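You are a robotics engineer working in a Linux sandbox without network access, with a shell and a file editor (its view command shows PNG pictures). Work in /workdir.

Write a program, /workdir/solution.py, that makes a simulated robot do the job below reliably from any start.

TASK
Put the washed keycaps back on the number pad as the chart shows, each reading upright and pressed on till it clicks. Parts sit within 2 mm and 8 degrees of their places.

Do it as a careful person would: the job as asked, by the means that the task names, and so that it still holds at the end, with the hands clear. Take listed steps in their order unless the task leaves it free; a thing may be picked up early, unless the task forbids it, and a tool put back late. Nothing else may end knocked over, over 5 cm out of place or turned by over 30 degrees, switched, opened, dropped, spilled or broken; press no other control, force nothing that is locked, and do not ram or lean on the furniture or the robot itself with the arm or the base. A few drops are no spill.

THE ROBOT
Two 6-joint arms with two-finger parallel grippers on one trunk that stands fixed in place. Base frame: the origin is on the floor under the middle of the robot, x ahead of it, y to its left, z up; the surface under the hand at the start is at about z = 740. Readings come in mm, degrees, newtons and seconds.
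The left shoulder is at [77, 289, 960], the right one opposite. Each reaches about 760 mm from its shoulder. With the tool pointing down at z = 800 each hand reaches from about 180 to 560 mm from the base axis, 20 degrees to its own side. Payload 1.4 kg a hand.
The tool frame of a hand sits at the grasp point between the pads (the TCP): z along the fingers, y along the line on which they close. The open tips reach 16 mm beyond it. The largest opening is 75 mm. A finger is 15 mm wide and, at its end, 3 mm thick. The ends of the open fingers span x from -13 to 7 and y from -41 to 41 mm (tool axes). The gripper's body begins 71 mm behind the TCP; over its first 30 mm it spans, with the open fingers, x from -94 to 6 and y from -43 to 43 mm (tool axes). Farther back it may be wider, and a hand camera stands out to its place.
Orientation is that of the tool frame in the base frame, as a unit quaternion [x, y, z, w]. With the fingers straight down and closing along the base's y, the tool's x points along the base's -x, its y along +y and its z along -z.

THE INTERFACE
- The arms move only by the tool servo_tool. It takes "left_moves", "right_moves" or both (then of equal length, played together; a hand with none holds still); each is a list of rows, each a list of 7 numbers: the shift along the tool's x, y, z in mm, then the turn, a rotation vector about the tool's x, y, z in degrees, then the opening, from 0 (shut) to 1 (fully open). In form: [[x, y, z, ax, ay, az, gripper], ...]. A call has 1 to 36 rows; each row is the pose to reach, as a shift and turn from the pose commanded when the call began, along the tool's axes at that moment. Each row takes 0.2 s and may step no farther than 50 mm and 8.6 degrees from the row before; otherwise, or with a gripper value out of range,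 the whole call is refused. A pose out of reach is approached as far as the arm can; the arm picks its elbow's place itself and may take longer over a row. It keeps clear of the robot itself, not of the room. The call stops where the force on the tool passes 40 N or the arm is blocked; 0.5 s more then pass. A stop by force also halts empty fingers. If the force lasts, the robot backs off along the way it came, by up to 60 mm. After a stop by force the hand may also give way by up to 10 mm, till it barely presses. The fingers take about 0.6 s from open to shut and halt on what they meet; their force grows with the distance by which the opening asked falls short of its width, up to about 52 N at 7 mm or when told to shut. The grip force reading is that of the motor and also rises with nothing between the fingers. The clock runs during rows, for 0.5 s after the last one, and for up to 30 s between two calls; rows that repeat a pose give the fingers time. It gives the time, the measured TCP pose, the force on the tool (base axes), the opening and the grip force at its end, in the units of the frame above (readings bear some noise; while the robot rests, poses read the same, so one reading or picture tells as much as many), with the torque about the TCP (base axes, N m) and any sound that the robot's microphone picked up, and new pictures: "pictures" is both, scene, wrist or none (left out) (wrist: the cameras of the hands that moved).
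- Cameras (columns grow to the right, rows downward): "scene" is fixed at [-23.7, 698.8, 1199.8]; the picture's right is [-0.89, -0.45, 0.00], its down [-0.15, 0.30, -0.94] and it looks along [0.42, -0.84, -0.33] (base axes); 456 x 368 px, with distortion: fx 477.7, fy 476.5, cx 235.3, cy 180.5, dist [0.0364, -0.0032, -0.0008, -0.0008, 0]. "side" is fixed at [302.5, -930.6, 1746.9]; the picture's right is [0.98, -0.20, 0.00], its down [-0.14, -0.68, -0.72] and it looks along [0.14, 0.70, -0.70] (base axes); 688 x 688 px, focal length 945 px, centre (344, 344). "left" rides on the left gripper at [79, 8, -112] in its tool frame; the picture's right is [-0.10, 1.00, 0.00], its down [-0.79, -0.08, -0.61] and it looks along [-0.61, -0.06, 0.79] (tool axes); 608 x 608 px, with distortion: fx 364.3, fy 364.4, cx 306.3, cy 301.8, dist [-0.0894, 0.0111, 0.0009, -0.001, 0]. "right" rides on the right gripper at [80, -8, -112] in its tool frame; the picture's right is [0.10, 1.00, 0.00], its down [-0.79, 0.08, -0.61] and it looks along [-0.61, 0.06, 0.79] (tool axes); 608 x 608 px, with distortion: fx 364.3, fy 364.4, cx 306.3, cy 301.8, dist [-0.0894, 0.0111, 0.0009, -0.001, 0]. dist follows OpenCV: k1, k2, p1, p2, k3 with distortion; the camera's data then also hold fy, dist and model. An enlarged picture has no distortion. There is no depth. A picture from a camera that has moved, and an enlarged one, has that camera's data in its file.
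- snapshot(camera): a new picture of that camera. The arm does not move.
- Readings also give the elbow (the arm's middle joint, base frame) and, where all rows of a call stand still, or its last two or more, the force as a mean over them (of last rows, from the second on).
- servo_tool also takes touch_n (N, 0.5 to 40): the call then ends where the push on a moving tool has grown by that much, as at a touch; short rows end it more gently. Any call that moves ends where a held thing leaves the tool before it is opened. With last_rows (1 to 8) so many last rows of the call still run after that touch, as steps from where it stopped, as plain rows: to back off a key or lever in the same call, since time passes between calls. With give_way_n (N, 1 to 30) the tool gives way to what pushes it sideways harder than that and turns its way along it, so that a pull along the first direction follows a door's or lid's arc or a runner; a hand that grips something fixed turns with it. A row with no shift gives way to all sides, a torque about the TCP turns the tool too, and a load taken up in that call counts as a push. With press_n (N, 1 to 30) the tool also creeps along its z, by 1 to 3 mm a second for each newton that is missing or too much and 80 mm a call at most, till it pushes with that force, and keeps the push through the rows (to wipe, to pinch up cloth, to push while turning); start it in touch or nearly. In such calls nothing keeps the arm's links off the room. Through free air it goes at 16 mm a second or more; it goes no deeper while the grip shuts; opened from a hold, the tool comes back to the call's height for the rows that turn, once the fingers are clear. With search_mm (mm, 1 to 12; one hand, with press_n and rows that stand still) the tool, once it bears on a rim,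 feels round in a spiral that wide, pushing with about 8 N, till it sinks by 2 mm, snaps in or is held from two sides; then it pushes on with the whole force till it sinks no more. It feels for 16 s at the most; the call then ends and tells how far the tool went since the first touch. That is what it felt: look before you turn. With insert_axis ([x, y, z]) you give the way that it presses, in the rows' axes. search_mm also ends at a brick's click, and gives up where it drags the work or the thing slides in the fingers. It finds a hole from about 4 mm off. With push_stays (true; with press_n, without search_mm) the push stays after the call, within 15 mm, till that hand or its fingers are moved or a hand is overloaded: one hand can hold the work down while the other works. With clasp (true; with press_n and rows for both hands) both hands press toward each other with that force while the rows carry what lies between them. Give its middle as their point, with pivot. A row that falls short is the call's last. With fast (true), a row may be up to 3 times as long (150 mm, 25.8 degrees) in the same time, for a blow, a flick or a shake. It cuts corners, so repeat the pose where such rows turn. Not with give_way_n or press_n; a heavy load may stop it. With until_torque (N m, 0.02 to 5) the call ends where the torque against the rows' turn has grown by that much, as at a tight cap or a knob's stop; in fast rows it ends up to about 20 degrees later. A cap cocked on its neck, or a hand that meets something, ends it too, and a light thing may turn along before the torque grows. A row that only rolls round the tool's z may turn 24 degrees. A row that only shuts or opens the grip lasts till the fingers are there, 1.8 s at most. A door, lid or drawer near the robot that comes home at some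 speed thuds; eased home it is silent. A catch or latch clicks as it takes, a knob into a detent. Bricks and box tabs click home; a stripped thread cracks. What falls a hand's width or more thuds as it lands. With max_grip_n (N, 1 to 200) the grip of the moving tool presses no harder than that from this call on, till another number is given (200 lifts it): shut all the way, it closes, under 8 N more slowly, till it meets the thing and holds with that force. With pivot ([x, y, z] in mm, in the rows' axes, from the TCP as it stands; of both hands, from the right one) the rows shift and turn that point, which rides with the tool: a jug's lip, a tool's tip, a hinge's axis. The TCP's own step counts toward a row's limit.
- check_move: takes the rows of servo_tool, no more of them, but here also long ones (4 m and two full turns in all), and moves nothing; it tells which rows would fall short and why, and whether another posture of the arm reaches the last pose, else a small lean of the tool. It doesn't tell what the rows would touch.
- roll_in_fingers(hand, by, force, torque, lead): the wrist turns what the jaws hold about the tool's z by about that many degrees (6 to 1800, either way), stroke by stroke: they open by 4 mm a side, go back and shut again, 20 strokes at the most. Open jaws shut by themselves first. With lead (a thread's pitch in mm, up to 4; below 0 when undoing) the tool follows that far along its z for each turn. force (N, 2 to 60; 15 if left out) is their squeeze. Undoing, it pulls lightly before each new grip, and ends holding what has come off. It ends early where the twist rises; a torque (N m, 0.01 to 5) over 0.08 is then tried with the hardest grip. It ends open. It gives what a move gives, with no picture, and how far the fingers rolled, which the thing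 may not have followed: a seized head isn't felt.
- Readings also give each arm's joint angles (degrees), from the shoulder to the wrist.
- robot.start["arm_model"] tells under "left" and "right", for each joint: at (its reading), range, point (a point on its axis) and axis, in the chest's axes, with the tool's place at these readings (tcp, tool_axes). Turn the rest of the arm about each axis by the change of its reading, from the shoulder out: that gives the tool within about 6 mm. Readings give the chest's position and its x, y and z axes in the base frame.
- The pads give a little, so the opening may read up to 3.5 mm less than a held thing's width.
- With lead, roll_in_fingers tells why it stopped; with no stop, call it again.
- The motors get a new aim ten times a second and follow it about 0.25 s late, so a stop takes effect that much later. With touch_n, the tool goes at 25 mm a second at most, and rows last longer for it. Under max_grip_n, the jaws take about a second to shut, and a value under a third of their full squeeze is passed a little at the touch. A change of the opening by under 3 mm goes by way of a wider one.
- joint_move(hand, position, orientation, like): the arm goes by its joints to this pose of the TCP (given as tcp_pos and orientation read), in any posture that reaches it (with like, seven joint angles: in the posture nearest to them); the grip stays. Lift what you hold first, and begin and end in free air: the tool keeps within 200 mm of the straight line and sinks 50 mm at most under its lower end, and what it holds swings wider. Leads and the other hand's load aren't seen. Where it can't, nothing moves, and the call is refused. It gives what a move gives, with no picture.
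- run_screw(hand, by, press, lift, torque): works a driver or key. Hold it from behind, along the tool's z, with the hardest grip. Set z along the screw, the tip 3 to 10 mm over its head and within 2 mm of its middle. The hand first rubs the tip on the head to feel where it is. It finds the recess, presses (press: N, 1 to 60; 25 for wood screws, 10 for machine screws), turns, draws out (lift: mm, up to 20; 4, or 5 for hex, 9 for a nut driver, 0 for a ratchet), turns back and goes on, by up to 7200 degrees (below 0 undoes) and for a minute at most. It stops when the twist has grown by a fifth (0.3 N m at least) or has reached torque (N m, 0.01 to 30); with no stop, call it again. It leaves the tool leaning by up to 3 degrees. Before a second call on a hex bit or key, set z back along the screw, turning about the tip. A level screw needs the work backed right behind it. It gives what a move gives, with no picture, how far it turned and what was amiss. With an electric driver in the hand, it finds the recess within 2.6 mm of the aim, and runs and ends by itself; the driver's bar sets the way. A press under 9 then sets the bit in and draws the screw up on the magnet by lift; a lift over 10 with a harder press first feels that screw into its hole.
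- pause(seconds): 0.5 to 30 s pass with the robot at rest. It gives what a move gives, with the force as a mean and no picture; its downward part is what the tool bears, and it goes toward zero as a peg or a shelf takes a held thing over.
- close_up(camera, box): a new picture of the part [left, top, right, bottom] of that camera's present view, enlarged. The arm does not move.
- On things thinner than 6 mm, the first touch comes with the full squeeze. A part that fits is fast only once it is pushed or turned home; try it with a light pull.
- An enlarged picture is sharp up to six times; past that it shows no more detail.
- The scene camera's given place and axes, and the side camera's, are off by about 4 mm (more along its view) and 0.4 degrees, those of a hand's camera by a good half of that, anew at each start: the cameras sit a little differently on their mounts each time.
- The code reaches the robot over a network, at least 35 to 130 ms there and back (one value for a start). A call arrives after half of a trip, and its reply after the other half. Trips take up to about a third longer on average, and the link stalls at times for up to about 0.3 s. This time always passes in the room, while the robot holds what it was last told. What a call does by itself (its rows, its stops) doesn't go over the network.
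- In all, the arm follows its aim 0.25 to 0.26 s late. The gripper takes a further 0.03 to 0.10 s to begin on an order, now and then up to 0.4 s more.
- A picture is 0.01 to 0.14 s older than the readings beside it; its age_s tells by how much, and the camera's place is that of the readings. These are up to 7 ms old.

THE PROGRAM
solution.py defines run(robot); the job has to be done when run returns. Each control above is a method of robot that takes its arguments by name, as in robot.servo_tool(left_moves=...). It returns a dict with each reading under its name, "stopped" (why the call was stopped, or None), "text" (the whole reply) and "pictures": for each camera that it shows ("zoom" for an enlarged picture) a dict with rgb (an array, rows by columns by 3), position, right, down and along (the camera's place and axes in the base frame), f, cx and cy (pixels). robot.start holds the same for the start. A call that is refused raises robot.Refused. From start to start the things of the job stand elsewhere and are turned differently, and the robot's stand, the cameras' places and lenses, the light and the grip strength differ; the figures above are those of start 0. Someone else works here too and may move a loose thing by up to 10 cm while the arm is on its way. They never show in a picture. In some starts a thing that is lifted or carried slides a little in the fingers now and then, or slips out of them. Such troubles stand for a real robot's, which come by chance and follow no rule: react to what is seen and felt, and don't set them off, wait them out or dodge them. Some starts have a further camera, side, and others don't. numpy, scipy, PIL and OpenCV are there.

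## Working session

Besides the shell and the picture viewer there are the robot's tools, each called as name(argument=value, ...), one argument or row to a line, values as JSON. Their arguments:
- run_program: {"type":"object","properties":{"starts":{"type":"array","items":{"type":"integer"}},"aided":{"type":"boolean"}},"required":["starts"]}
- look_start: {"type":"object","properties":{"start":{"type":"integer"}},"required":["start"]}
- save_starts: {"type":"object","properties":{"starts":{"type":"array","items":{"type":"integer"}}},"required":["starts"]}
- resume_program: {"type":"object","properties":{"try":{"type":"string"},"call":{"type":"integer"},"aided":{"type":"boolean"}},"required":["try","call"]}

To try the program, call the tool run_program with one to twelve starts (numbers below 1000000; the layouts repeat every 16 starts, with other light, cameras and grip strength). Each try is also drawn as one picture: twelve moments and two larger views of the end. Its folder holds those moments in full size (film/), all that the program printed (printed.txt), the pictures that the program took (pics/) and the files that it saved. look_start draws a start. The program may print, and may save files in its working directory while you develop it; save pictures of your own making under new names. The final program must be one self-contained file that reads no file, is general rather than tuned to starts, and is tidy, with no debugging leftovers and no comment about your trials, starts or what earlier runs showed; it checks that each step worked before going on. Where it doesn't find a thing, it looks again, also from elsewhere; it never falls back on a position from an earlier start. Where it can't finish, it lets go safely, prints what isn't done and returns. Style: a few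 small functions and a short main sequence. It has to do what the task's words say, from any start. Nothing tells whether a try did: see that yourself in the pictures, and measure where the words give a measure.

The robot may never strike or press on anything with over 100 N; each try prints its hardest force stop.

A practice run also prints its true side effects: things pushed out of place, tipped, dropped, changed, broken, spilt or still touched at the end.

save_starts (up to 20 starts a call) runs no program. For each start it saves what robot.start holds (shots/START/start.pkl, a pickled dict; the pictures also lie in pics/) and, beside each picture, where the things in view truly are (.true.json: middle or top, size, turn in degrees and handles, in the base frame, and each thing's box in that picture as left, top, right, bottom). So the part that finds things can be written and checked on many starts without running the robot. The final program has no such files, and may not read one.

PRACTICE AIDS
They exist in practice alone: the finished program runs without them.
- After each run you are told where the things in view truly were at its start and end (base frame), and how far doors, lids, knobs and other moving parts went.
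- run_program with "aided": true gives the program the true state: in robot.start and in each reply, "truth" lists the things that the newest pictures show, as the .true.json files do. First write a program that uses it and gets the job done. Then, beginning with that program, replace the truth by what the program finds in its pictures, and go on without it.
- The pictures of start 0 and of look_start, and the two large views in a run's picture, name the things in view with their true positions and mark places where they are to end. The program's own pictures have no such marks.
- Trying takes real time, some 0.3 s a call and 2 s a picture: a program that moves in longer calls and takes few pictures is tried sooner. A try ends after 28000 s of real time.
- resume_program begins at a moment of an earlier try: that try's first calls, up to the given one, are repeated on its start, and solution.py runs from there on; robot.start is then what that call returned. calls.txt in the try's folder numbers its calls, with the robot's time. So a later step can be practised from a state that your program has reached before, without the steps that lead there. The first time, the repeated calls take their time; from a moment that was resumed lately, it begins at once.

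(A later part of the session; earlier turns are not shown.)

```bash
cd /workdir && wc -l src/*.py dev/*.py && cat src/a_head.py src/b_geom.py src/c_vis.py
```

```text
   52 src/a_head.py
  127 src/b_geom.py
  272 src/c_vis.py
  126 src/d_hand.py
  190 src/e_bench.py
   69 src/f_plan.py
  208 src/g_act.py
   60 dev/base.py
   39 dev/dbg.py
    0 dev/dbgq.py
   26 dev/e1.py
   32 dev/e2.py
   26 dev/e3.py
   25 dev/e4.py
    8 dev/ed.py
   52 dev/geo.py
   27 dev/kin.py
   35 dev/lib.py
   17 dev/m1.py
   19 dev/m2.py
   13 dev/m3.py
   11 dev/m4.py
    9 dev/mkleg.py
   51 dev/pad0.py
   11 dev/sheet.py
   24 dev/t.py
   14 dev/t10.py
    7 dev/t11.py
   17 dev/t12.py
    5 dev/t2.py
   13 dev/t3.py
   13 dev/t4.py
   13 dev/t5.py
   21 dev/t6.py
    8 dev/t7.py
   14 dev/t8.py
   13 dev/t9.py
   18 dev/tmpl.py
   72 dev/vis0.py
   82 dev/x1.py
   13 dev/x2.py
 1852 total
"""Put the keycaps back on the number pad, steering by the wrist cameras.

Poses are 4x4 matrices in mm and degrees. A cap's frame lies in the middle of its underside and
the pad's amid the tops of its stems, both with x to the reader's right and z up. A hand's frame
is the tool frame moved out to the fingertips.
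"""
import re
from collections import Counter, namedtuple
from functools import cache
from itertools import product

import cv2
import numpy as np
from numpy.lib.stride_tricks import sliding_window_view
from numpy.linalg import inv, norm
from scipy.optimize import least_squares
from scipy.spatial.transform import Rotation

CHART = ["789-", "456+", "123=", "0%.="]
# The ink on each cap's top as a 9 x 9 thumbnail, from 0 (bare) to 9 (covered).
LEGENDS = {
    "7": "056650000 011450000 001710000 005400000 008200000 006000000 111000000 335444451 212321230",
    "8": "026620000 063370000 036630000 064460000 073370000 025520000 212100000 325300000 022100000",
    "9": "026610000 073460000 073370000 026570000 043550000 015510000 232122210 334444430 102311300",
    "-": "000000000 000000000 166652000 144331000 000000000 000000000 242012000 243344400 233434200",
    "4": "001630000 005740000 025540000 072650000 055761000 000320000 210022100 313544200 232322200",
    "5": "046640000 053000000 067730000 021280000 053470000 025510000 224103000 346445000 233334000",
    "6": "015620000 054330000 075620000 073370000 054460000 015510000 232122200 343354400 111321100",
    "+": "002200000 004300000 278771000 015410000 004300000 000000000 040030300 163545400 323434400",
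    "1": "015500000 045600000 003600000 003600000 014610000 046660000 231000300 342544400 232234300",
    "2": "026620000 053460000 000650000 006500000 056210000 056650000 231000000 315444541 231322221",
    "3": "026620000 042460000 003630000 002550000 064470000 025520000 231132210 333343330 102311110",
    "0": "016610000 054450000 072270000 072270000 054450000 015510000 211010000 344461000 232332000",
    "%": "000000000 253320000 335540000 035523000 022351000 000000000 242102000 344425000 210424000",
    ".": "000000000 000000000 001100000 019910000 018800000 000000000 232002000 314543000 232322000",
    "=": "133331000 133331000 000000000 000000000 000000000 000000000 000000000 000000000 232233320",
}
# A cap's cross sections as (half width, corner radius, height); the Enter cap is longer.
CAP_RINGS = [(9.0, 0.45, 0.0), (7.63, 1.54, 10.58), (7.22, 1.2, 11.0), (8.6, 0.75, 4.0)]
CAP_HEIGHT = 11.0
KEY_PITCH = 19.0
BENCH_Z, BOARD_Z, STEM_Z = 740.0, 748.0, 771.0
RESTING_Z, SEATED_Z = -2.65, -3.85  # a cap on its stem, before and after the click
CARRY_Z = 800.0
BASE_X, BASE_Z = 165.0, 862.0  # the front and the top of the robot's base plate
# A finger's cross sections as (way back from the tip, least x, greatest x, thickness).
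FINGER = np.array([(0, -5, 5, 3), (22, -16, 8, 7), (50, -40, 10, 18), (80, -90, 10, 30), (120, -94, 10, 30)])
FULL_OPENING = 75.0
GRIP_N, MOST_PRESS_N = 15.0, 28.0
SIDES = {"left": 1, "right": -1}


# ---------------------------------------------------------------- geometry

def frame(position=(0, 0, 0), rotation=(0, 0, 0)):
    pose = np.eye(4)
    pose[:3, :3], pose[:3, 3] = cv2.Rodrigues(np.radians(rotation))[0], position
    return pose


def shift(x=0, y=0, z=0):
    return frame((x, y, z))


def turn(x=0, y=0, z=0):
    return frame(rotation=(x, y, z))


def vector(pose):
    return np.r_[pose[:3, 3], Rotation.from_matrix(pose[:3, :3]).as_rotvec(degrees=True)]


def apply(pose, points):
    return np.asarray(points) @ pose[:3, :3].T + pose[:3, 3]


def tilt(pose):
    return np.degrees(np.arccos(np.clip(pose[2, 2], -1, 1)))


def yaw(pose):
    return np.degrees(np.arctan2(pose[1, 0], pose[0, 0]))


def angle(pose):
    return norm(vector(pose)[3:])


def pointing(heading, pitch):
    """Fingers down, then pitched forward along a heading."""
    return turn(z=heading) @ turn(y=180 - pitch)


def forward(side, q):
    """The hand's pose for six joint angles."""
    return (frame((60, 300 * side, 960), (0, 0, q[0])) @ frame((20, 0, 0), (0, q[1], 0))
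            @ frame((0, 0, 264), (0, q[2], 0)) @ frame((0, 0, 252.2), (0, q[3], 0))
            @ frame((0, 0, 74), (-q[4], 0, 0)) @ turn(z=q[5]) @ shift(44, 0, 182.4))


def joints(side, pose):
    """The six joint angles for a pose of the hand; beyond reach, the elbow's is 0."""
    wrist = apply(pose, (-44, 0, -182.4)) - (60, 300 * side, 960)
    azimuth = np.arctan2(wrist[1], wrist[0])
    wrist, x, z = np.array([wrist, pose[:3, 0], pose[:3, 2]]) @ turn(z=np.degrees(azimuth))[:3, :3]
    lean = np.arctan2(z[0], -z[2])
    out, up = wrist[0] - 20 - 74 * np.sin(lean), wrist[2] + 74 * np.cos(lean)
    elbow = np.arccos(np.clip((out ** 2 + up ** 2 - 264 ** 2 - 252.2 ** 2) / (528 * 252.2), -1, 1))
    shoulder = np.arctan2(out, up) - np.arctan2(252.2 * np.sin(elbow), 264 + 252.2 * np.cos(elbow))
    roll = np.arctan2(x[1] / np.hypot(z[0], z[2]), -x[0] * np.cos(lean) - x[2] * np.sin(lean))
    return np.degrees([azimuth, shoulder, elbow, np.pi - lean - shoulder - elbow, np.arcsin(z[1]), roll])


# ---------------------------------------------------------------- shapes

def ring(half_x, half_y, radius, z):
    """Sixteen points round a rectangle with rounded corners, anticlockwise."""
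    signs = np.repeat([(1, 1), (-1, 1), (-1, -1), (1, -1)], 4, axis=0)
    angles = np.radians(np.arange(4)[:, None] * 90 + [0, 30, 60, 90]).ravel()
    centres = signs * (half_x - radius, half_y - radius)
    return np.c_[centres + radius * np.c_[np.cos(angles), np.sin(angles)], np.full(16, z)]


def loop(points):
    return np.stack([points, np.roll(points, -1, axis=0)], axis=1)


def pieces(edges, length):
    """Cut edges into short pieces and leave out the tiny ones."""
    spans = edges[:, 1] - edges[:, 0]
    counts = np.round(norm(spans, axis=1) / length).astype(int)
    edge = np.repeat(np.arange(len(edges)), counts)
    share = ((np.arange(len(edge)) - (counts.cumsum() - counts)[edge])[:, None] + [0, 1]) / counts[edge, None]
    return edges[edge, :1] + share[..., None] * spans[edge, None]


CAP_POINTS = {long: np.vstack([ring(half, half + long * KEY_PITCH / 2, radius, z)
                               for half, radius, z in CAP_RINGS]) for long in (False, True)}
MIDDLE = (0, 0, CAP_HEIGHT / 2)
STEMS = {key: np.mean([((c - 1.5) * KEY_PITCH, (1.5 - r) * KEY_PITCH, 0)
                       for r, c in product(range(4), repeat=2) if CHART[r][c] == key], axis=0)
         for key in LEGENDS}


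class Cap(namedtuple("Cap", "pose long key")):
    """A keycap; its key is None as long as its legend hasn't been read."""

    @property
    def middle(self):
        return apply(self.pose, MIDDLE)

    @property
    def points(self):
        return apply(self.pose, CAP_POINTS[self.long])

    def moved(self, motion):
        return self._replace(pose=motion @ self.pose)


def cap_on(pad, key, z=SEATED_Z):
    """A cap upright on its own stem, or above it."""
    return Cap(pad @ frame(STEMS[key] + (0, 0, z)), key == "=", key)


def cap_edges(view, pose, long):
    """The edges of a cap that show in a view: its outline and the creases between its faces."""
    points, eye = CAP_POINTS[long], apply(inv(pose), view.pose[:3, 3])
    base, top, waist = points[:16], points[16:32], points[48:]
    hull = cv2.convexHull(view.project(apply(pose, points)), returnPoints=False).ravel()
    normals = np.cross(np.roll(top, -1, axis=0) - top, top - base)
    facing = (normals * (eye - base)).sum(1) > 0.12 * norm(eye) * norm(normals, axis=1)
    edges = [loop(points[hull])]
    if eye[2] - CAP_HEIGHT > 0.12 * norm(eye):
        edges.append(loop(top)[facing])
    if eye[2] < -0.12 * norm(eye):
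        edges += [loop(base)[facing], loop(ring(4.2, 4.2, 0, 0))]
    return pieces(np.vstack(edges), 1.0)


# ---------------------------------------------------------------- seeing

class View:
    """An undistorted picture and the pose of the camera that took it."""

    def __init__(self, picture, pose):
        self.rgb = cv2.GaussianBlur(picture["rgb"].astype(np.float32), (0, 0), 1)
        self.f, self.centre, self.pose = picture["f"], np.array([picture["cx"], picture["cy"]]), pose

    def project(self, points):
        seen = apply(inv(self.pose), points)
        return (seen[..., :2] / np.maximum(seen[..., 2:], 1) * self.f + self.centre).astype(np.float32)

    def ray(self, pixel):
        ray = self.pose[:3, :3] @ np.r_[(pixel - self.centre) / self.f, 1]
        return ray / norm(ray)

    def locate(self, pixel, z):
        ray = self.ray(pixel)
        return self.pose[:3, 3] + ray * (z - self.pose[2, 3]) / min(ray[2], -0.01)

    def scale(self, point):
        """Pixels per mm at a point."""
        return self.f / max(apply(inv(self.pose), point)[2], 1)

    def sample(self, pixels):
        return cv2.remap(self.rgb, pixels.astype(np.float32), None, cv2.INTER_LINEAR,
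                         borderMode=cv2.BORDER_REPLICATE)


def hidden(view, points, solids):
    """Which points fall outside the picture or within the outline of one of the solids."""
    mask = np.pad(np.zeros(np.subtract(view.rgb.shape[:2], 8), np.uint8), 4, constant_values=1)
    for solid in solids:
        cv2.fillConvexPoly(mask, np.int32(cv2.convexHull(view.project(solid))), 1)
    column, row = np.clip(np.int32(view.project(points)), 0, len(mask) - 1).T
    return cv2.dilate(mask, np.ones((7, 7)))[row, column] > 0


def uncovered(view, pose, edges, solids):
    return edges[~hidden(view, apply(pose, edges.mean(1)), solids)]


def project_edges(view, edges):
    """The middles of edges in the picture, and the directions across them."""
    ends = view.project(edges)
    across = (ends[:, 1] - ends[:, 0]) @ [[0, -1], [1, 0]]
    return ends.mean(1), across / (norm(across, axis=1, keepdims=True) + 1e-9)


def slide(view, pose, edges, leeway):
    """Shift a pose across the line of sight to where its edges meet the most contrast."""
    if len(edges) < 20:
        return pose
    middles, across = project_edges(view, apply(pose, edges))
    scale = view.scale(pose[:3, 3])
    slides = np.array(list(product(np.arange(-leeway, leeway, 0.3) * scale, repeat=2)))
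    spots, step = slides[:, None] + middles, 0.25 * scale * across
    contrast = np.sqrt(np.minimum(norm(view.sample(spots + step) - view.sample(spots - step), axis=2), 60)).sum(1)
    ray = view.ray(view.project(pose[:3, 3]) + slides[contrast.argmax()])
    sight = pose[:3, 3] - view.pose[:3, 3]
    return frame(ray * norm(sight) - sight) @ pose


def seek_edges(view, edges, reach):
    """Across each edge: the way to the colour step nearby, its direction, and if there is one."""
    middles, across = project_edges(view, edges)
    steps = np.arange(-reach - 2, reach + 3)
    colours = view.sample(middles[:, None] + steps[:, None] * across[:, None])
    slope = norm(colours[:, 2:] - colours[:, :-2], axis=2)
    before, at, after = slope[:, :-2], slope[:, 1:-1], slope[:, 2:]
    merit = at * (at >= before) * (at > after) * np.exp(-(steps[2:-2] / reach) ** 2)
    fine = steps[2:-2] + np.clip((after - before) / np.maximum(4 * at - 2 * before - 2 * after, 1e-3), -1, 1)
    return fine[np.arange(len(edges)), merit.argmax(1)], across, merit.max(1) > 4


def fit_edges(view, pose, model, reaches):
    """Pull a pose on to the picture. Gives the pose and the share of the edges that agree."""
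    for reach in reaches:
        edges = model(pose)
        if len(edges) < 20:
            return pose, 0.0
        way, across, found = seek_edges(view, apply(pose, edges), reach)
        points, relative = edges.mean(1), inv(view.pose) @ pose
        seen = apply(relative, points)
        pull = np.c_[across, -(across * seen[:, :2]).sum(1) / seen[:, 2]] * view.f / seen[:, 2:] @ relative[:3, :3]
        slopes, step = np.c_[pull, np.radians(np.cross(points, pull))], np.zeros(6)
        for width in reach * np.array([1, 0.7, 0.5, 0.4, 0.3]):
            weighted = slopes.T * found / (1 + ((way - slopes @ step) / width) ** 2) ** 2
            step = np.linalg.solve(weighted @ slopes + 0.02 * np.eye(6), weighted @ way)
        pose = pose @ frame(step[:3], step[3:])
    return pose, np.mean(found * np.exp(-((way - slopes @ step) / 0.8) ** 2))


def cap_blobs(view):
    """Outlines of cap-sized patches; the green board and the blue bench both lack red."""
    red, green, blue = cv2.split(view.rgb + 4)
    redness = cv2.GaussianBlur(np.log(red / green), (0, 0), 1) - 0.06 * (blue > 1.17 * green)
    ground = redness < min(-0.17, np.percentile(redness, 5) + 0.12)
    if not ground.any():
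        return []
    mask = np.uint8(redness > np.median(redness[ground]) + 0.14)
    size = int(4 * view.scale(view.locate(np.array(mask.shape) / 2, BOARD_Z))) | 1
    disc = cv2.getStructuringElement(cv2.MORPH_ELLIPSE, (size, size))
    blobs = []
    for outline in cv2.findContours(cv2.morphologyEx(mask, cv2.MORPH_OPEN, disc), cv2.RETR_EXTERNAL,
                                    cv2.CHAIN_APPROX_NONE)[0]:
        area = cv2.contourArea(outline) / view.scale(view.locate(outline.mean((0, 1)), BOARD_Z)) ** 2
        if 100 < area < 1500 and 1 < outline.min() and outline.max() < len(mask) - 2:
            blobs.append(outline[:, 0])
    return blobs


@cache
def sketches(long):
    """A cap drawn from all sides: its attitude, and the direction, row and column of each edge."""
    view, drawn = View(dict(rgb=np.zeros((1, 1, 3)), f=200, cx=25.5, cy=25.5), np.eye(4)), []
    for elevation, spin in product(range(6, 180, 12), range(0, 360, 10)):
        count = int(np.ceil(7 * (1 + long) * np.sin(np.radians(elevation))))
        for azimuth in np.arange(count) * 90 * (1 + long) / count:
            attitude = turn(z=spin) @ turn(x=elevation) @ turn(z=azimuth) @ inv(frame(MIDDLE))
            pose = shift(z=200) @ attitude
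            middles, across = project_edges(view, apply(pose, cap_edges(view, pose, long)[::2]))
            directions = np.round(np.arctan2(across[:, 1], across[:, 0]) * 18 / np.pi) % 18
            drawn.append((attitude, tuple(np.int32([directions, middles[:, 1], middles[:, 0]]))))
    return drawn


def edge_maps(patch):
    """For 18 directions and each mm of a patch with 4 pixels a mm, how clear an edge lies near."""
    patch = cv2.GaussianBlur(np.log(cv2.morphologyEx(patch, cv2.MORPH_CLOSE, np.ones((7, 7))) + 40), (0, 0), 1)
    down, right = np.gradient(patch, axis=(0, 1))
    steepness, maps = norm(np.dstack([down, right]), axis=2) + 1e-6, []
    for direction in np.radians(np.arange(0, 180, 10)):
        agreement = norm(right * np.cos(direction) + down * np.sin(direction), axis=2) / steepness
        clarity = cv2.GaussianBlur(agreement ** 16 * np.tanh(steepness / 0.04), (0, 0), 1)
        maps.append(cv2.GaussianBlur(cv2.dilate(clarity, np.ones((5, 5))), (0, 0), 1.5)[::4, ::4])
    return np.float32(maps)


def likely_caps(view, near, known):
    """The caps within 15 mm of a point whose edges would best match those in the picture."""
    ray = view.ray(view.project(near))
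    facing = frame(near) @ turn(z=np.degrees(np.arctan2(ray[1], ray[0]))) @ turn(y=np.degrees(np.arccos(ray[2])))
    x, y = np.meshgrid(*[np.arange(-40, 40.25, 0.25)] * 2)
    pixels = view.project(apply(facing, np.dstack([x, y, 0 * x])))
    middles, free = pixels[100:221:4, 100:221:4], np.ones((31, 31))
    for cap in known:
        free *= norm(middles - view.project(cap.middle), axis=2) > 7 * view.scale(near)
    windows = sliding_window_view(edge_maps(view.sample(pixels)), free.shape, axis=(1, 2))
    red, green, blue = cv2.split(view.sample(middles))
    orange = (red > 2 * blue + 10) & (green - blue > 0.25 * (red - blue))
    for long in {False, bool(orange.sum() > 30) and not any(cap.long for cap in known)}:
        found = [(cv2.minMaxLoc(windows[edges].sum(0) * free / (len(edges[0]) + 10)), attitude)
                 for attitude, edges in sketches(long)]
        for (*_, (column, row)), attitude in sorted(found, key=lambda item: -item[0][1])[:80]:
            yield Cap(facing @ shift(column - 15, row - 15) @ attitude, long, None)


def ink_on(view, pose, long):
    """How much darker than its surroundings each spot of a cap's top is."""
    x, y = np.meshgrid(np.linspace(-6.43, 6.43, 90), np.linspace(1, -1, 90) * (6.43 + 9.4 * long))
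    top = view.sample(view.project(apply(pose, np.dstack([x, y, np.full_like(x, CAP_HEIGHT)]))))[..., 0] + 1
    return 1 - top / cv2.morphologyEx(top, cv2.MORPH_CLOSE, np.ones((29, 29)))


def read_legend(view, pose, long):
    """Name the cap and turn its frame to read upright; the key is None if it can't be read."""
    eye = apply(inv(pose), view.pose[:3, 3])
    ink = cv2.resize(ink_on(view, pose, long), (9, 9), interpolation=cv2.INTER_AREA)
    if eye[2] - CAP_HEIGHT < 0.2 * norm(eye) or ink.std() < 0.008:
        return Cap(pose, long, None)
    scores = sorted((np.corrcoef(np.rot90(ink, -k).ravel(), [int(c) for c in text if c != " "])[0, 1], key, k)
                    for key, text in LEGENDS.items() if long == (key == "=") for k in range(0, 4, 1 + long))
    score, key, k = scores[-1]
    if score < 0.85 or score < scores[-2][0] + 0.05:
        return Cap(pose, long, None)
    return Cap(pose @ turn(z=90 * k), long, key)


def fit_cap(view, guess, long, covers=(), slack=1.3):
    """The cap within slack mm of a guessed pose, and how well it agrees with the picture."""
    reach = int(np.clip(slack * view.scale(guess[:3, 3]), 4, 16))
    pose, score = fit_edges(view, guess, lambda p: uncovered(view, p, cap_edges(view, p, long), covers),
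                            (reach, reach, reach // 2, 3, 2, 2))
    cap = read_legend(view, pose, long)
    return cap, score + 0.3 * (cap.key is not None)


def track_cap(view, cap, covers, leeway):
    """The cap when it lies within leeway mm of where it is expected, or None."""
    guess = slide(view, cap.pose, uncovered(view, cap.pose, cap_edges(view, cap.pose, cap.long), covers), leeway)
    found, score = max((fit_cap(view, guess, cap.long, covers, slack) for slack in (0.3, 0.7, 1.3)),
                       key=lambda fit: fit[1])
    log('  cap', found.key, round(score, 2), found.middle - cap.middle, vector(inv(cap.pose) @ found.pose)[3:])
    return found._replace(key=found.key or cap.key) if score > 0.53 else None


def has_slid(ink, view, cap):
    """Whether a cap's legend has left the place where it showed before."""
    match = cv2.matchTemplate(np.pad(ink_on(view, cap.pose, cap.long), 12, "mean"), ink, cv2.TM_CCOEFF_NORMED)
    _, likeness, _, place = cv2.minMaxLoc(match)
    return likeness < 0.5 or norm(np.subtract(place, 12)) > 2.5


def pad_edges(view, pose, seated, covers):
    """The pad's edges that show: its rim, the crosses on bare stems and the tops of seated caps."""
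    arm = np.array([(1.9, -0.55, 0), (1.9, 0.55, 0), (0.55, 0.55, 0)])
    cross = np.vstack([apply(turn(z=90 * k), arm) for k in range(4)])
    rim = pieces(np.vstack([loop(ring(39, 39, 0, -10)), loop(ring(45.6, 49.6, 5, -10.4) + (0, 4, 0))]), 2.5)
    low = np.vstack([rim] + [loop(cross + stem) for key, stem in STEMS.items() if key not in seated])
    eye = apply(inv(pose), view.pose[:3, 3])
    tops = [top_edges(eye - STEMS[key], key == "=") + STEMS[key] + (0, 0, SEATED_Z) for key in seated]
    low = uncovered(view, pose, low, [cap_on(pose, key).points for key in seated])
    return uncovered(view, pose, np.vstack([low] + tops), covers)


def top_edges(eye, long):
    """The border of a cap's top: below the bevel, or above it where the bevel faces away."""
    below, above = loop(CAP_POINTS[long][16:32]), loop(CAP_POINTS[long][32:48])
    outward = np.cross(below[:, 1] - below[:, 0], (0, 0, 1))
    away = outward @ eye < -eye[2] * norm(outward, axis=1)
    return pieces(np.where(away[:, None, None], above, below), 2.5)


def track_pad(view, guess, seated, covers, leeway):
    """The pad's pose when it lies within leeway mm of a guess, or None."""
    log('  pad guess', vector(guess))
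    guess = slide(view, guess, pad_edges(view, guess, seated, covers), leeway)
    edges = pad_edges(view, guess, seated, covers)
    pose, score = fit_edges(view, guess, lambda _: edges, (6, 4, 3, 2, 2))
    log('  pad', len(edges), round(score, 2), vector(pose))
    return pose if score > 0.5 else None


def find_pad(view):
    """The pose of the bare pad, roughly, from the pattern of its red stems, or None."""
    red, green, blue = cv2.split(view.rgb)
    mask = np.uint8((red > 1.35 * green + 8) & (green - blue < 0.25 * (red - blue)))
    _, _, stats, centres = cv2.connectedComponentsWithStats(cv2.morphologyEx(mask, cv2.MORPH_CLOSE, np.ones((3, 3))))
    spots = np.array([view.locate(centre, STEM_Z - 2) for centre in centres])
    sized = [12 < area / view.scale(spot) ** 2 < 110 for area, spot in zip(stats[:, 4], spots)]
    centres, spots, stems = centres[sized], spots[sized], np.array(list(STEMS.values())) - (0, 0, 2.5)
    if len(spots) < 14:
        return None
    anchor = spots[norm(spots - np.median(spots, axis=0), axis=1).argmin()]
    tries = [norm(apply(frame(anchor, (0, 0, heading)) @ frame(-stem), stems)[:, None] - spots, axis=2)
             for heading, stem in product(range(0, 360, 4), stems)]
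    gaps = min(tries, key=lambda g: np.minimum(g.min(1), 9).sum())
    matched = gaps.min(1) < 7
    if matched.sum() < 14:
        return None
    _, rotation, position = cv2.solvePnP(stems[matched], (centres[gaps.argmin(1)[matched]] - view.centre) / view.f,
                                         np.eye(3), None, flags=cv2.SOLVEPNP_SQPNP)
    return view.pose @ frame(position.ravel(), np.degrees(rotation.ravel()))


def find_tips(view, opening):
    """Where the fingertips show in a view that is given in the hand's frame."""
    tips = []
    for side in (-1, 1):
        y, z = np.meshgrid(side * opening / 2 + np.arange(-12, 12, 0.1), np.arange(22, -20, -0.1))
        colours = view.sample(view.project(np.dstack([np.full_like(y, 5), y, z])))
        greenness = np.uint8(np.clip(4 * colours[..., 1] - 3.2 * colours[..., 0], 0, 255))
        mask = cv2.threshold(greenness, 0, 1, cv2.THRESH_OTSU + cv2.THRESH_BINARY_INV)[1]
        labels = cv2.connectedComponents(cv2.morphologyEx(mask, cv2.MORPH_OPEN, np.ones((7, 7))))[1]
        finger = labels == np.bincount(labels[-1], mask[-1]).argmax()
        end = finger & (z > z[finger].max() - 1.5)
        tips.append((5, y[end].mean(), z[end].mean()))
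    return np.array(tips)
```

```bash
cd /workdir && cat src/d_hand.py src/e_bench.py
```

```text
# ---------------------------------------------------------------- the hands

class Hand:
    """One arm and its camera, in true poses: the readings are corrected by joint offsets."""

    def __init__(self, robot, name, sounds):
        self.robot, self.name, self.side, self.reply = robot, name, SIDES[name], robot.start
        self.offsets, self.opening, self.sounds = np.zeros(6), FULL_OPENING, sounds
        self.lens = robot.start["pictures"][name]
        axes = Rotation.from_matrix(np.c_[self.lens["right"], self.lens["down"], self.lens["along"]])
        self.eye = inv(self.reading) @ frame(self.lens["position"], axes.as_rotvec(degrees=True))

    @property
    def reading(self):
        rotation = Rotation.from_quat(self.reply[self.name + "_orientation"]).as_rotvec(degrees=True)
        return frame(self.reply[self.name + "_tcp_pos"], rotation) @ shift(z=16)

    @property
    def pose(self):
        return self.offset(self.reading, self.offsets)

    @property
    def width(self):
        return self.reply[self.name + "_width"]

    @property
    def push(self):
        return self.reply[self.name + "_contact_force"][2]

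    def offset(self, pose, offsets):
        q = joints(self.side, pose)
        return forward(self.side, q + offsets) @ inv(forward(self.side, q)) @ pose

    def fingers(self):
        """Convex pieces that enclose the fingers as they stand."""
        rings = [[[(x, side * (self.width / 2 + y), 0.5 - back) for x in (least - 1, most + 1) for y in (-0.8, thick + 1)]
                  for back, least, most, thick in FINGER] for side in (-1, 1)]
        return [apply(self.pose, finger[k] + finger[k + 1]) for finger in rings for k in range(3)]

    def outline(self, opening):
        """Points round the camera, its line of sight and the gripper, with a margin away from the tips."""
        points = [apply(self.eye, list(product((-17, 0, 17), (-17, 0, 17), (-29, -12, 5))))]
        points += [np.linspace(self.eye[:3, 3] + (8, y, 5), (10, y, 0), 12)[:8] for y in (-12, 12)]
        for back in np.linspace(0, 11, 18) ** 2:
            least, most, thick = (np.interp(back, FINGER[:, 0], column) for column in FINGER.T[1:])
            across = opening / 2 + np.array([0, 0.5, 1]) * (thick + back / 20)
            points.append(list(product(np.linspace(least - back / 20, most + back / 20, 5), [*across, *-across], [-back])))
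        return np.vstack(points)

    def reaches(self, pose, spare=5.0):
        """Whether a pose leaves every joint so many degrees from its end."""
        _, _, elbow, pitch, lean, roll = joints(self.side, pose) - self.offsets
        return min(elbow - 21, 155 - elbow, 87 - abs(pitch - 13.75), 80 - abs(lean), 117 - abs(roll)) > spare

    def above_base(self, pose, outline):
        """By how much the hand clears the robot's base plate."""
        points = apply(self.offset(pose, -self.offsets), outline)
        return points[points[:, 0] < BASE_X, 2].min(initial=np.inf) - BASE_Z

    def servo(self, poses, **options):
        """One call that takes the hand through these poses."""
        rows = [[*vector(shift(z=16) @ inv(self.reading) @ self.offset(pose, -self.offsets) @ shift(z=-16)).tolist(),
                 float(self.opening) / FULL_OPENING] for pose in poses]
        self.reply = self.robot.servo_tool(**{self.name + "_moves": rows}, **options)
        self.sounds.update(re.findall("snap|pop", str(self.reply.get("heard"))))

    def glide(self, goal, step=4.0):
        """Go to a nearby pose in a straight line and settle there."""
        way = vector(inv(self.pose) @ goal)
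        count = min(33, int(max(norm(way[:3]) / step, norm(way[3:]) / 4)) + 1)
        shares = np.minimum(np.arange(1, count + 3) / count, 1)
        self.servo([self.pose @ frame(share * way[:3], share * way[3:]) for share in shares])

    def grip(self, opening):
        self.opening = min(opening, FULL_OPENING)
        self.servo([self.pose] * 2, max_grip_n=GRIP_N)

    def route(self, goal):
        """Poses that lead straight up, across by the joints and straight down to a goal."""
        start, outline = self.pose, self.outline(max(self.width, self.opening))
        crossing = [forward(self.side, q) for q in np.linspace(joints(self.side, start), joints(self.side, goal), 120)]
        height = max(CARRY_Z, *(pose[2, 3] - self.above_base(pose, outline) + 5 for pose in crossing))
        fine = ([shift(z=z) @ start for z in np.arange(0, height - start[2, 3], 4)]
                + [shift(z=max(0, height - pose[2, 3])) @ pose for pose in crossing]
                + [shift(z=z) @ goal for z in np.arange(0, height - goal[2, 3], 4)[::-1]])
        poses = [start]
        for pose in fine + [goal]:
            way = vector(inv(poses[-1]) @ pose)
            strides = max(norm(way[:3]) / (28 if pose[2, 3] > height - 1 else 12), norm(way[3:]) / 6)
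            poses += [poses[-1] @ frame(k / strides * way[:3], k / strides * way[3:]) for k in range(1, int(strides) + 1)]
        return poses[1:] + [goal] * 3

    def travel(self, goal):
        """Go to a pose, crossing over at a safe height. Tells if the hand got there."""
        for _ in range(4):
            self.servo(self.route(goal)[:36])
            if self.reply["stopped"]:
                break
            if norm(vector(inv(self.pose) @ goal)) < 8:
                return True
        log('TRAVEL FAILED', vector(inv(self.pose) @ goal), self.reply['stopped'])
        return False

    def park(self):
        rest = shift(270, 430 * self.side, 930) @ pointing(0, 0)
        return norm(vector(inv(self.pose) @ rest)) < 30 or self.travel(rest)

    def look(self, point, span):
        """A picture that shows about span mm round a point."""
        camera = self.pose @ self.eye
        x, y, depth = apply(inv(camera), point)
        bend = 1 + self.lens["dist"][0] * min((x * x + y * y) / depth ** 2, 1)
        half = np.clip(self.lens["f"] * span / 2 / depth, 51, 303)
        middle = np.array([x, y]) / depth * bend * self.lens["f"] + (self.lens["cx"], self.lens["cy"])
        left, top = np.clip(middle - half, 0, len(self.lens["rgb"]) - 2 * half).astype(int).tolist()
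        box = [left, top, left + int(2 * half), top + int(2 * half)]
        return View(self.robot.close_up(camera=self.name, box=box)["pictures"]["zoom"], camera)

    def measure_eye(self):
        """The camera's place on the hand, from where the open fingertips show."""
        view = self.look(self.pose[:3, 3], 105)
        view.pose = self.eye
        first, second = find_tips(view, self.width) - self.eye[:3, 3]
        return (5, 0, -0.7) - (first + second) / 2 * (self.width + 3.25) / norm(second - first)


# ---------------------------------------------------------------- the bench

class Bench:
    """The hands and what is known of the pad and the caps."""

    def __init__(self, robot):
        self.handled, self.sounds, self.chance = Counter(), Counter(), np.random.default_rng(0)
        self.hands = [Hand(robot, name, self.sounds) for name in SIDES]
        self.pad, self.seated, self.loose = None, set(), []
        self.heights = np.full((800, 1400), BENCH_Z, np.float32)

    @property
    def missing(self):
        return len(STEMS) - len(self.seated) - len(self.loose)

    @property
    def caps(self):
        return [cap_on(self.pad, key) for key in self.seated] + self.loose

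    def cells(self, points):
        """Where points lie on the height map, which has a cell for each mm round the pad."""
        return np.int32(np.clip(apply(inv(self.pad), points)[:, :2] + (700.5, 400.5), 0, (1399, 799)))

    def map_heights(self):
        """Draw the chart's stand, the board, the nest, the pad and the caps on the height map."""
        self.heights[:] = BENCH_Z + 2.5 * np.maximum(np.arange(-400, 400) - 222, 0)[:, None]
        fixed = [ring(420, 178, 0, -23) - (0, 21, 0), ring(53, 56, 0, -18) + (0, 2, 0),
                 ring(46, 50, 0, -10) + (0, 4, 0), ring(37, 37, 0, -4)]
        fixed += [ring(4, 4, 0, 0) + stem for stem in STEMS.values()]
        for solid in [apply(self.pad, part) for part in fixed] + [cap.points for cap in self.caps]:
            cv2.fillConvexPoly(self.heights, cv2.convexHull(self.cells(solid)), solid[:, 2].max())

    def clearance(self, points):
        """How high each point lies above the things on the bench."""
        column, row = self.cells(points).T
        return points[:, 2] - self.heights[row, column]

    def admits(self, hand, pose, outline):
        """Whether a hand can take a pose without touching anything."""
        return (hand.reaches(pose) and (self.pad is None or self.clearance(apply(pose, outline)).min() > 0.5)
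                and hand.above_base(pose, outline) > 0)

    def bring(self, hand, pose):
        """Take a hand to a pose, with the other one out of its way."""
        return all(other.park() for other in self.hands if other is not hand) and hand.travel(pose)

    def aim_at(self, point, distance, swing=0, pitch=0, hands=None):
        """Point an open hand at a point from a distance. Gives that hand, or None."""
        for hand in hands or sorted(self.hands, key=lambda h: -h.side * point[1]):
            heading = np.degrees(np.arctan2(point[1] - 300 * hand.side, point[0] - 60)) + swing
            for lean in sorted(range(-25, 55, 5), key=lambda p: abs(p - pitch - (point[0] - 330) / 12)):
                pose = frame(point) @ pointing(heading, lean) @ shift(z=-distance)
                if self.admits(hand, pose, hand.outline(FULL_OPENING)):
                    hand.opening = FULL_OPENING
                    return hand if self.bring(hand, pose) else None
        return None

    def forget(self, cap):
        self.loose = [other for other in self.loose
                      if norm(other.middle - cap.middle) > 12 and not (cap.key and other.key == cap.key)]
        self.map_heights()

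    def note(self, cap):
        if cap:
            self.forget(cap)
            self.seated.discard(cap.key)
            self.loose.append(cap)
            self.map_heights()


def locate_pad(bench):
    """Look over the bench till the pad shows. Tells if it did."""
    for swing, x, y in product((0, 40), (430, 330, 530), (0, 140, -140, 280, -280)):
        hand = bench.aim_at((x, y, STEM_Z), 140, swing)
        bench.pad = find_pad(hand.look((x, y, STEM_Z), 330)) if hand else None
        if bench.pad is not None:
            log('PAD', vector(bench.pad))
            bench.pad = frame((*bench.pad[:2, 3], STEM_Z), (0, 0, yaw(bench.pad)))
            bench.map_heights()
            return True
    return False


def sight_pad(bench, hand):
    """Set a hand's camera, then gather its readings and the pad's pose before it, from several sides."""
    places = [hand.measure_eye() for x, y in ((170, -70), (210, -110), (250, -70))
              if bench.aim_at(apply(bench.pad, (-x * hand.side, y, -23)), 80, hands=[hand])]
    log('eye', np.array(places) - hand.eye[:3, 3])
    hand.eye[:3, 3] = np.median([p for p in places if norm(p - hand.eye[:3, 3]) < 12] or [hand.eye[:3, 3]], axis=0)
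    sightings = []
    for distance, swing, pitch in ((130, 0, 0), (95, -55, 5), (95, 0, 25), (95, 55, 5), (95, 20, -10)):
        if bench.aim_at(bench.pad[:3, 3], distance, swing, pitch, [hand]):
            view = hand.look(bench.pad[:3, 3], 160)
            pad = find_pad(view)
            pad = None if pad is None else track_pad(view, pad, (), hand.fingers(), 3)
            sightings += [] if pad is None else [(hand, hand.reading, inv(hand.pose) @ pad)]
    return sightings


def calibrate(bench):
    """Fit the pad's place and the arms' joint offsets to what the cameras see. Tells if that worked."""
    sightings = [sighting for hand in bench.hands for sighting in sight_pad(bench, hand)]

    def unpack(x):
        return frame((x[0], x[1], STEM_Z), (0, 0, x[2])), dict(zip(bench.hands, x[3:].reshape(2, 6)))

    def misfits(x):
        pad, offsets = unpack(x)
        return np.concatenate([x[3:] / 2] + [vector(inv(pad) @ hand.offset(reading, offsets[hand]) @ seen)
                                             * (1, 1, 1, 4, 4, 4) for hand, reading, seen in sightings])

    if any(sum(sighting[0] is hand for sighting in sightings) < 2 for hand in bench.hands):
        return False
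    fit = least_squares(misfits, [*bench.pad[:2, 3], yaw(bench.pad)] + [0] * 12, loss="soft_l1", f_scale=2)
    log('CAL', fit.x, '\n', fit.fun[12:].reshape(-1, 6))
    bench.pad, offsets = unpack(fit.x)
    for hand in bench.hands:
        hand.offsets = offsets[hand]
    return True


def find_cap(bench, view, near):
    """A cap near a point, in whatever attitude, that isn't known yet, or None."""
    def refit(guess):
        cap, score = fit_cap(view, guess.pose, guess.long)
        shown = len(uncovered(view, cap.pose, cap_edges(view, cap.pose, cap.long), ()))
        afloat = max(0, abs(bench.clearance(cap.middle[None])[0] - 7) - 5)
        new = norm(cap.middle - near) < 35 and all(norm(cap.middle - other.middle) > 9 for other in known)
        return cap, new * score * (shown / 85) ** 0.4 - 0.03 * afloat

    known = bench.caps
    caps = likely_caps(view, near, known)
    for count in (12, 4, 1):
        caps, merits = zip(*sorted(map(refit, caps), key=lambda fit: -fit[1])[:count])
    log('find', near, (caps[0].key, caps[0].middle, round(tilt(caps[0].pose))), round(merits[0], 2))
    return caps[0] if merits[0] > 0.55 else None


def examine(bench, hand, point):
    """The cap at a point, once its legend has been read or it looks alike from two sides; or None."""
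    seen = [find_cap(bench, hand.look(point, 70), point)]
    if seen[0] is None or seen[0].key and abs(bench.clearance(seen[0].points).min()) < 2.5:
        return seen[0]
    for swing, pitch in ((0, 0), (50, 0), (-50, 0), (0, 25)):
        hand = bench.aim_at(point, 70, swing, pitch)
        if cap := hand and find_cap(bench, hand.look(point, 70), point):
            if cap.key or any(norm(cap.middle - other.middle) < 7 and tilt(inv(other.pose) @ cap.pose) < 10
                              for other in seen):
                return cap
            seen.append(cap)
    return None


def search_board(bench, near, lost, radius):
    """Look over the board and the bench round a point till no more caps are missing than were lost."""
    unseen = apply(bench.pad, list(product(range(-420, 421, 30), range(-200, 221, 30), [-20])))
    unseen = np.array(sorted(unseen, key=lambda point: norm(point - near)))
    while bench.missing > lost and len(unseen) and norm((unseen[0] - near)[:2]) < radius:
        point, unseen = unseen[0], unseen[1:]
        if not (hand := bench.aim_at(point, 170, bench.chance.uniform(-15, 15))):
            continue
        view, fingers = hand.look(point, 500), hand.fingers()
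        covered = [hidden(view, unseen + (x, y, 0), fingers) for x, y in product((-25, 25), repeat=2)]
        unseen = unseen[np.any(covered, axis=0) | (norm(unseen - point, axis=1) > 220)]
        spots = [view.locate(outline.mean(0), BOARD_Z + 5) for outline in cap_blobs(view)]
        log('SEARCH', point, len(spots), len(unseen))
        for spot in spots:
            if (bench.missing > lost and norm(spot - point) < 250 and not hidden(view, spot[None], fingers)[0]
                    and bench.clearance(spot[None])[0] > -2 and all(norm(spot - cap.middle) > 14 for cap in bench.loose)):
                bench.note(examine(bench, hand, spot))


def search_pad(bench, near, lost, radius):
    """Look likewise for caps that lie loose on the pad or against it."""
    spots = apply(bench.pad, list(product(range(-60, 61, 24), range(-58, 63, 24), [0])))
    spots[:, 2] += 6 - bench.clearance(spots)
    swing = bench.chance.uniform(-60, 60)
    for spot in sorted(spots, key=lambda spot: norm(spot - near)):
        if bench.missing > lost and norm((spot - near)[:2]) < radius:
            hand = bench.aim_at((spot + bench.pad[:3, 3]) / 2, 80, swing)
            bench.note(hand and examine(bench, hand, spot))


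def search(bench, near, lost):
    """Find a cap again that was last near a point, in ever wider circles."""
    for radius in (30, 100, 900):
        search_board(bench, near, lost, radius + 60)
        search_pad(bench, near, lost, radius)
```

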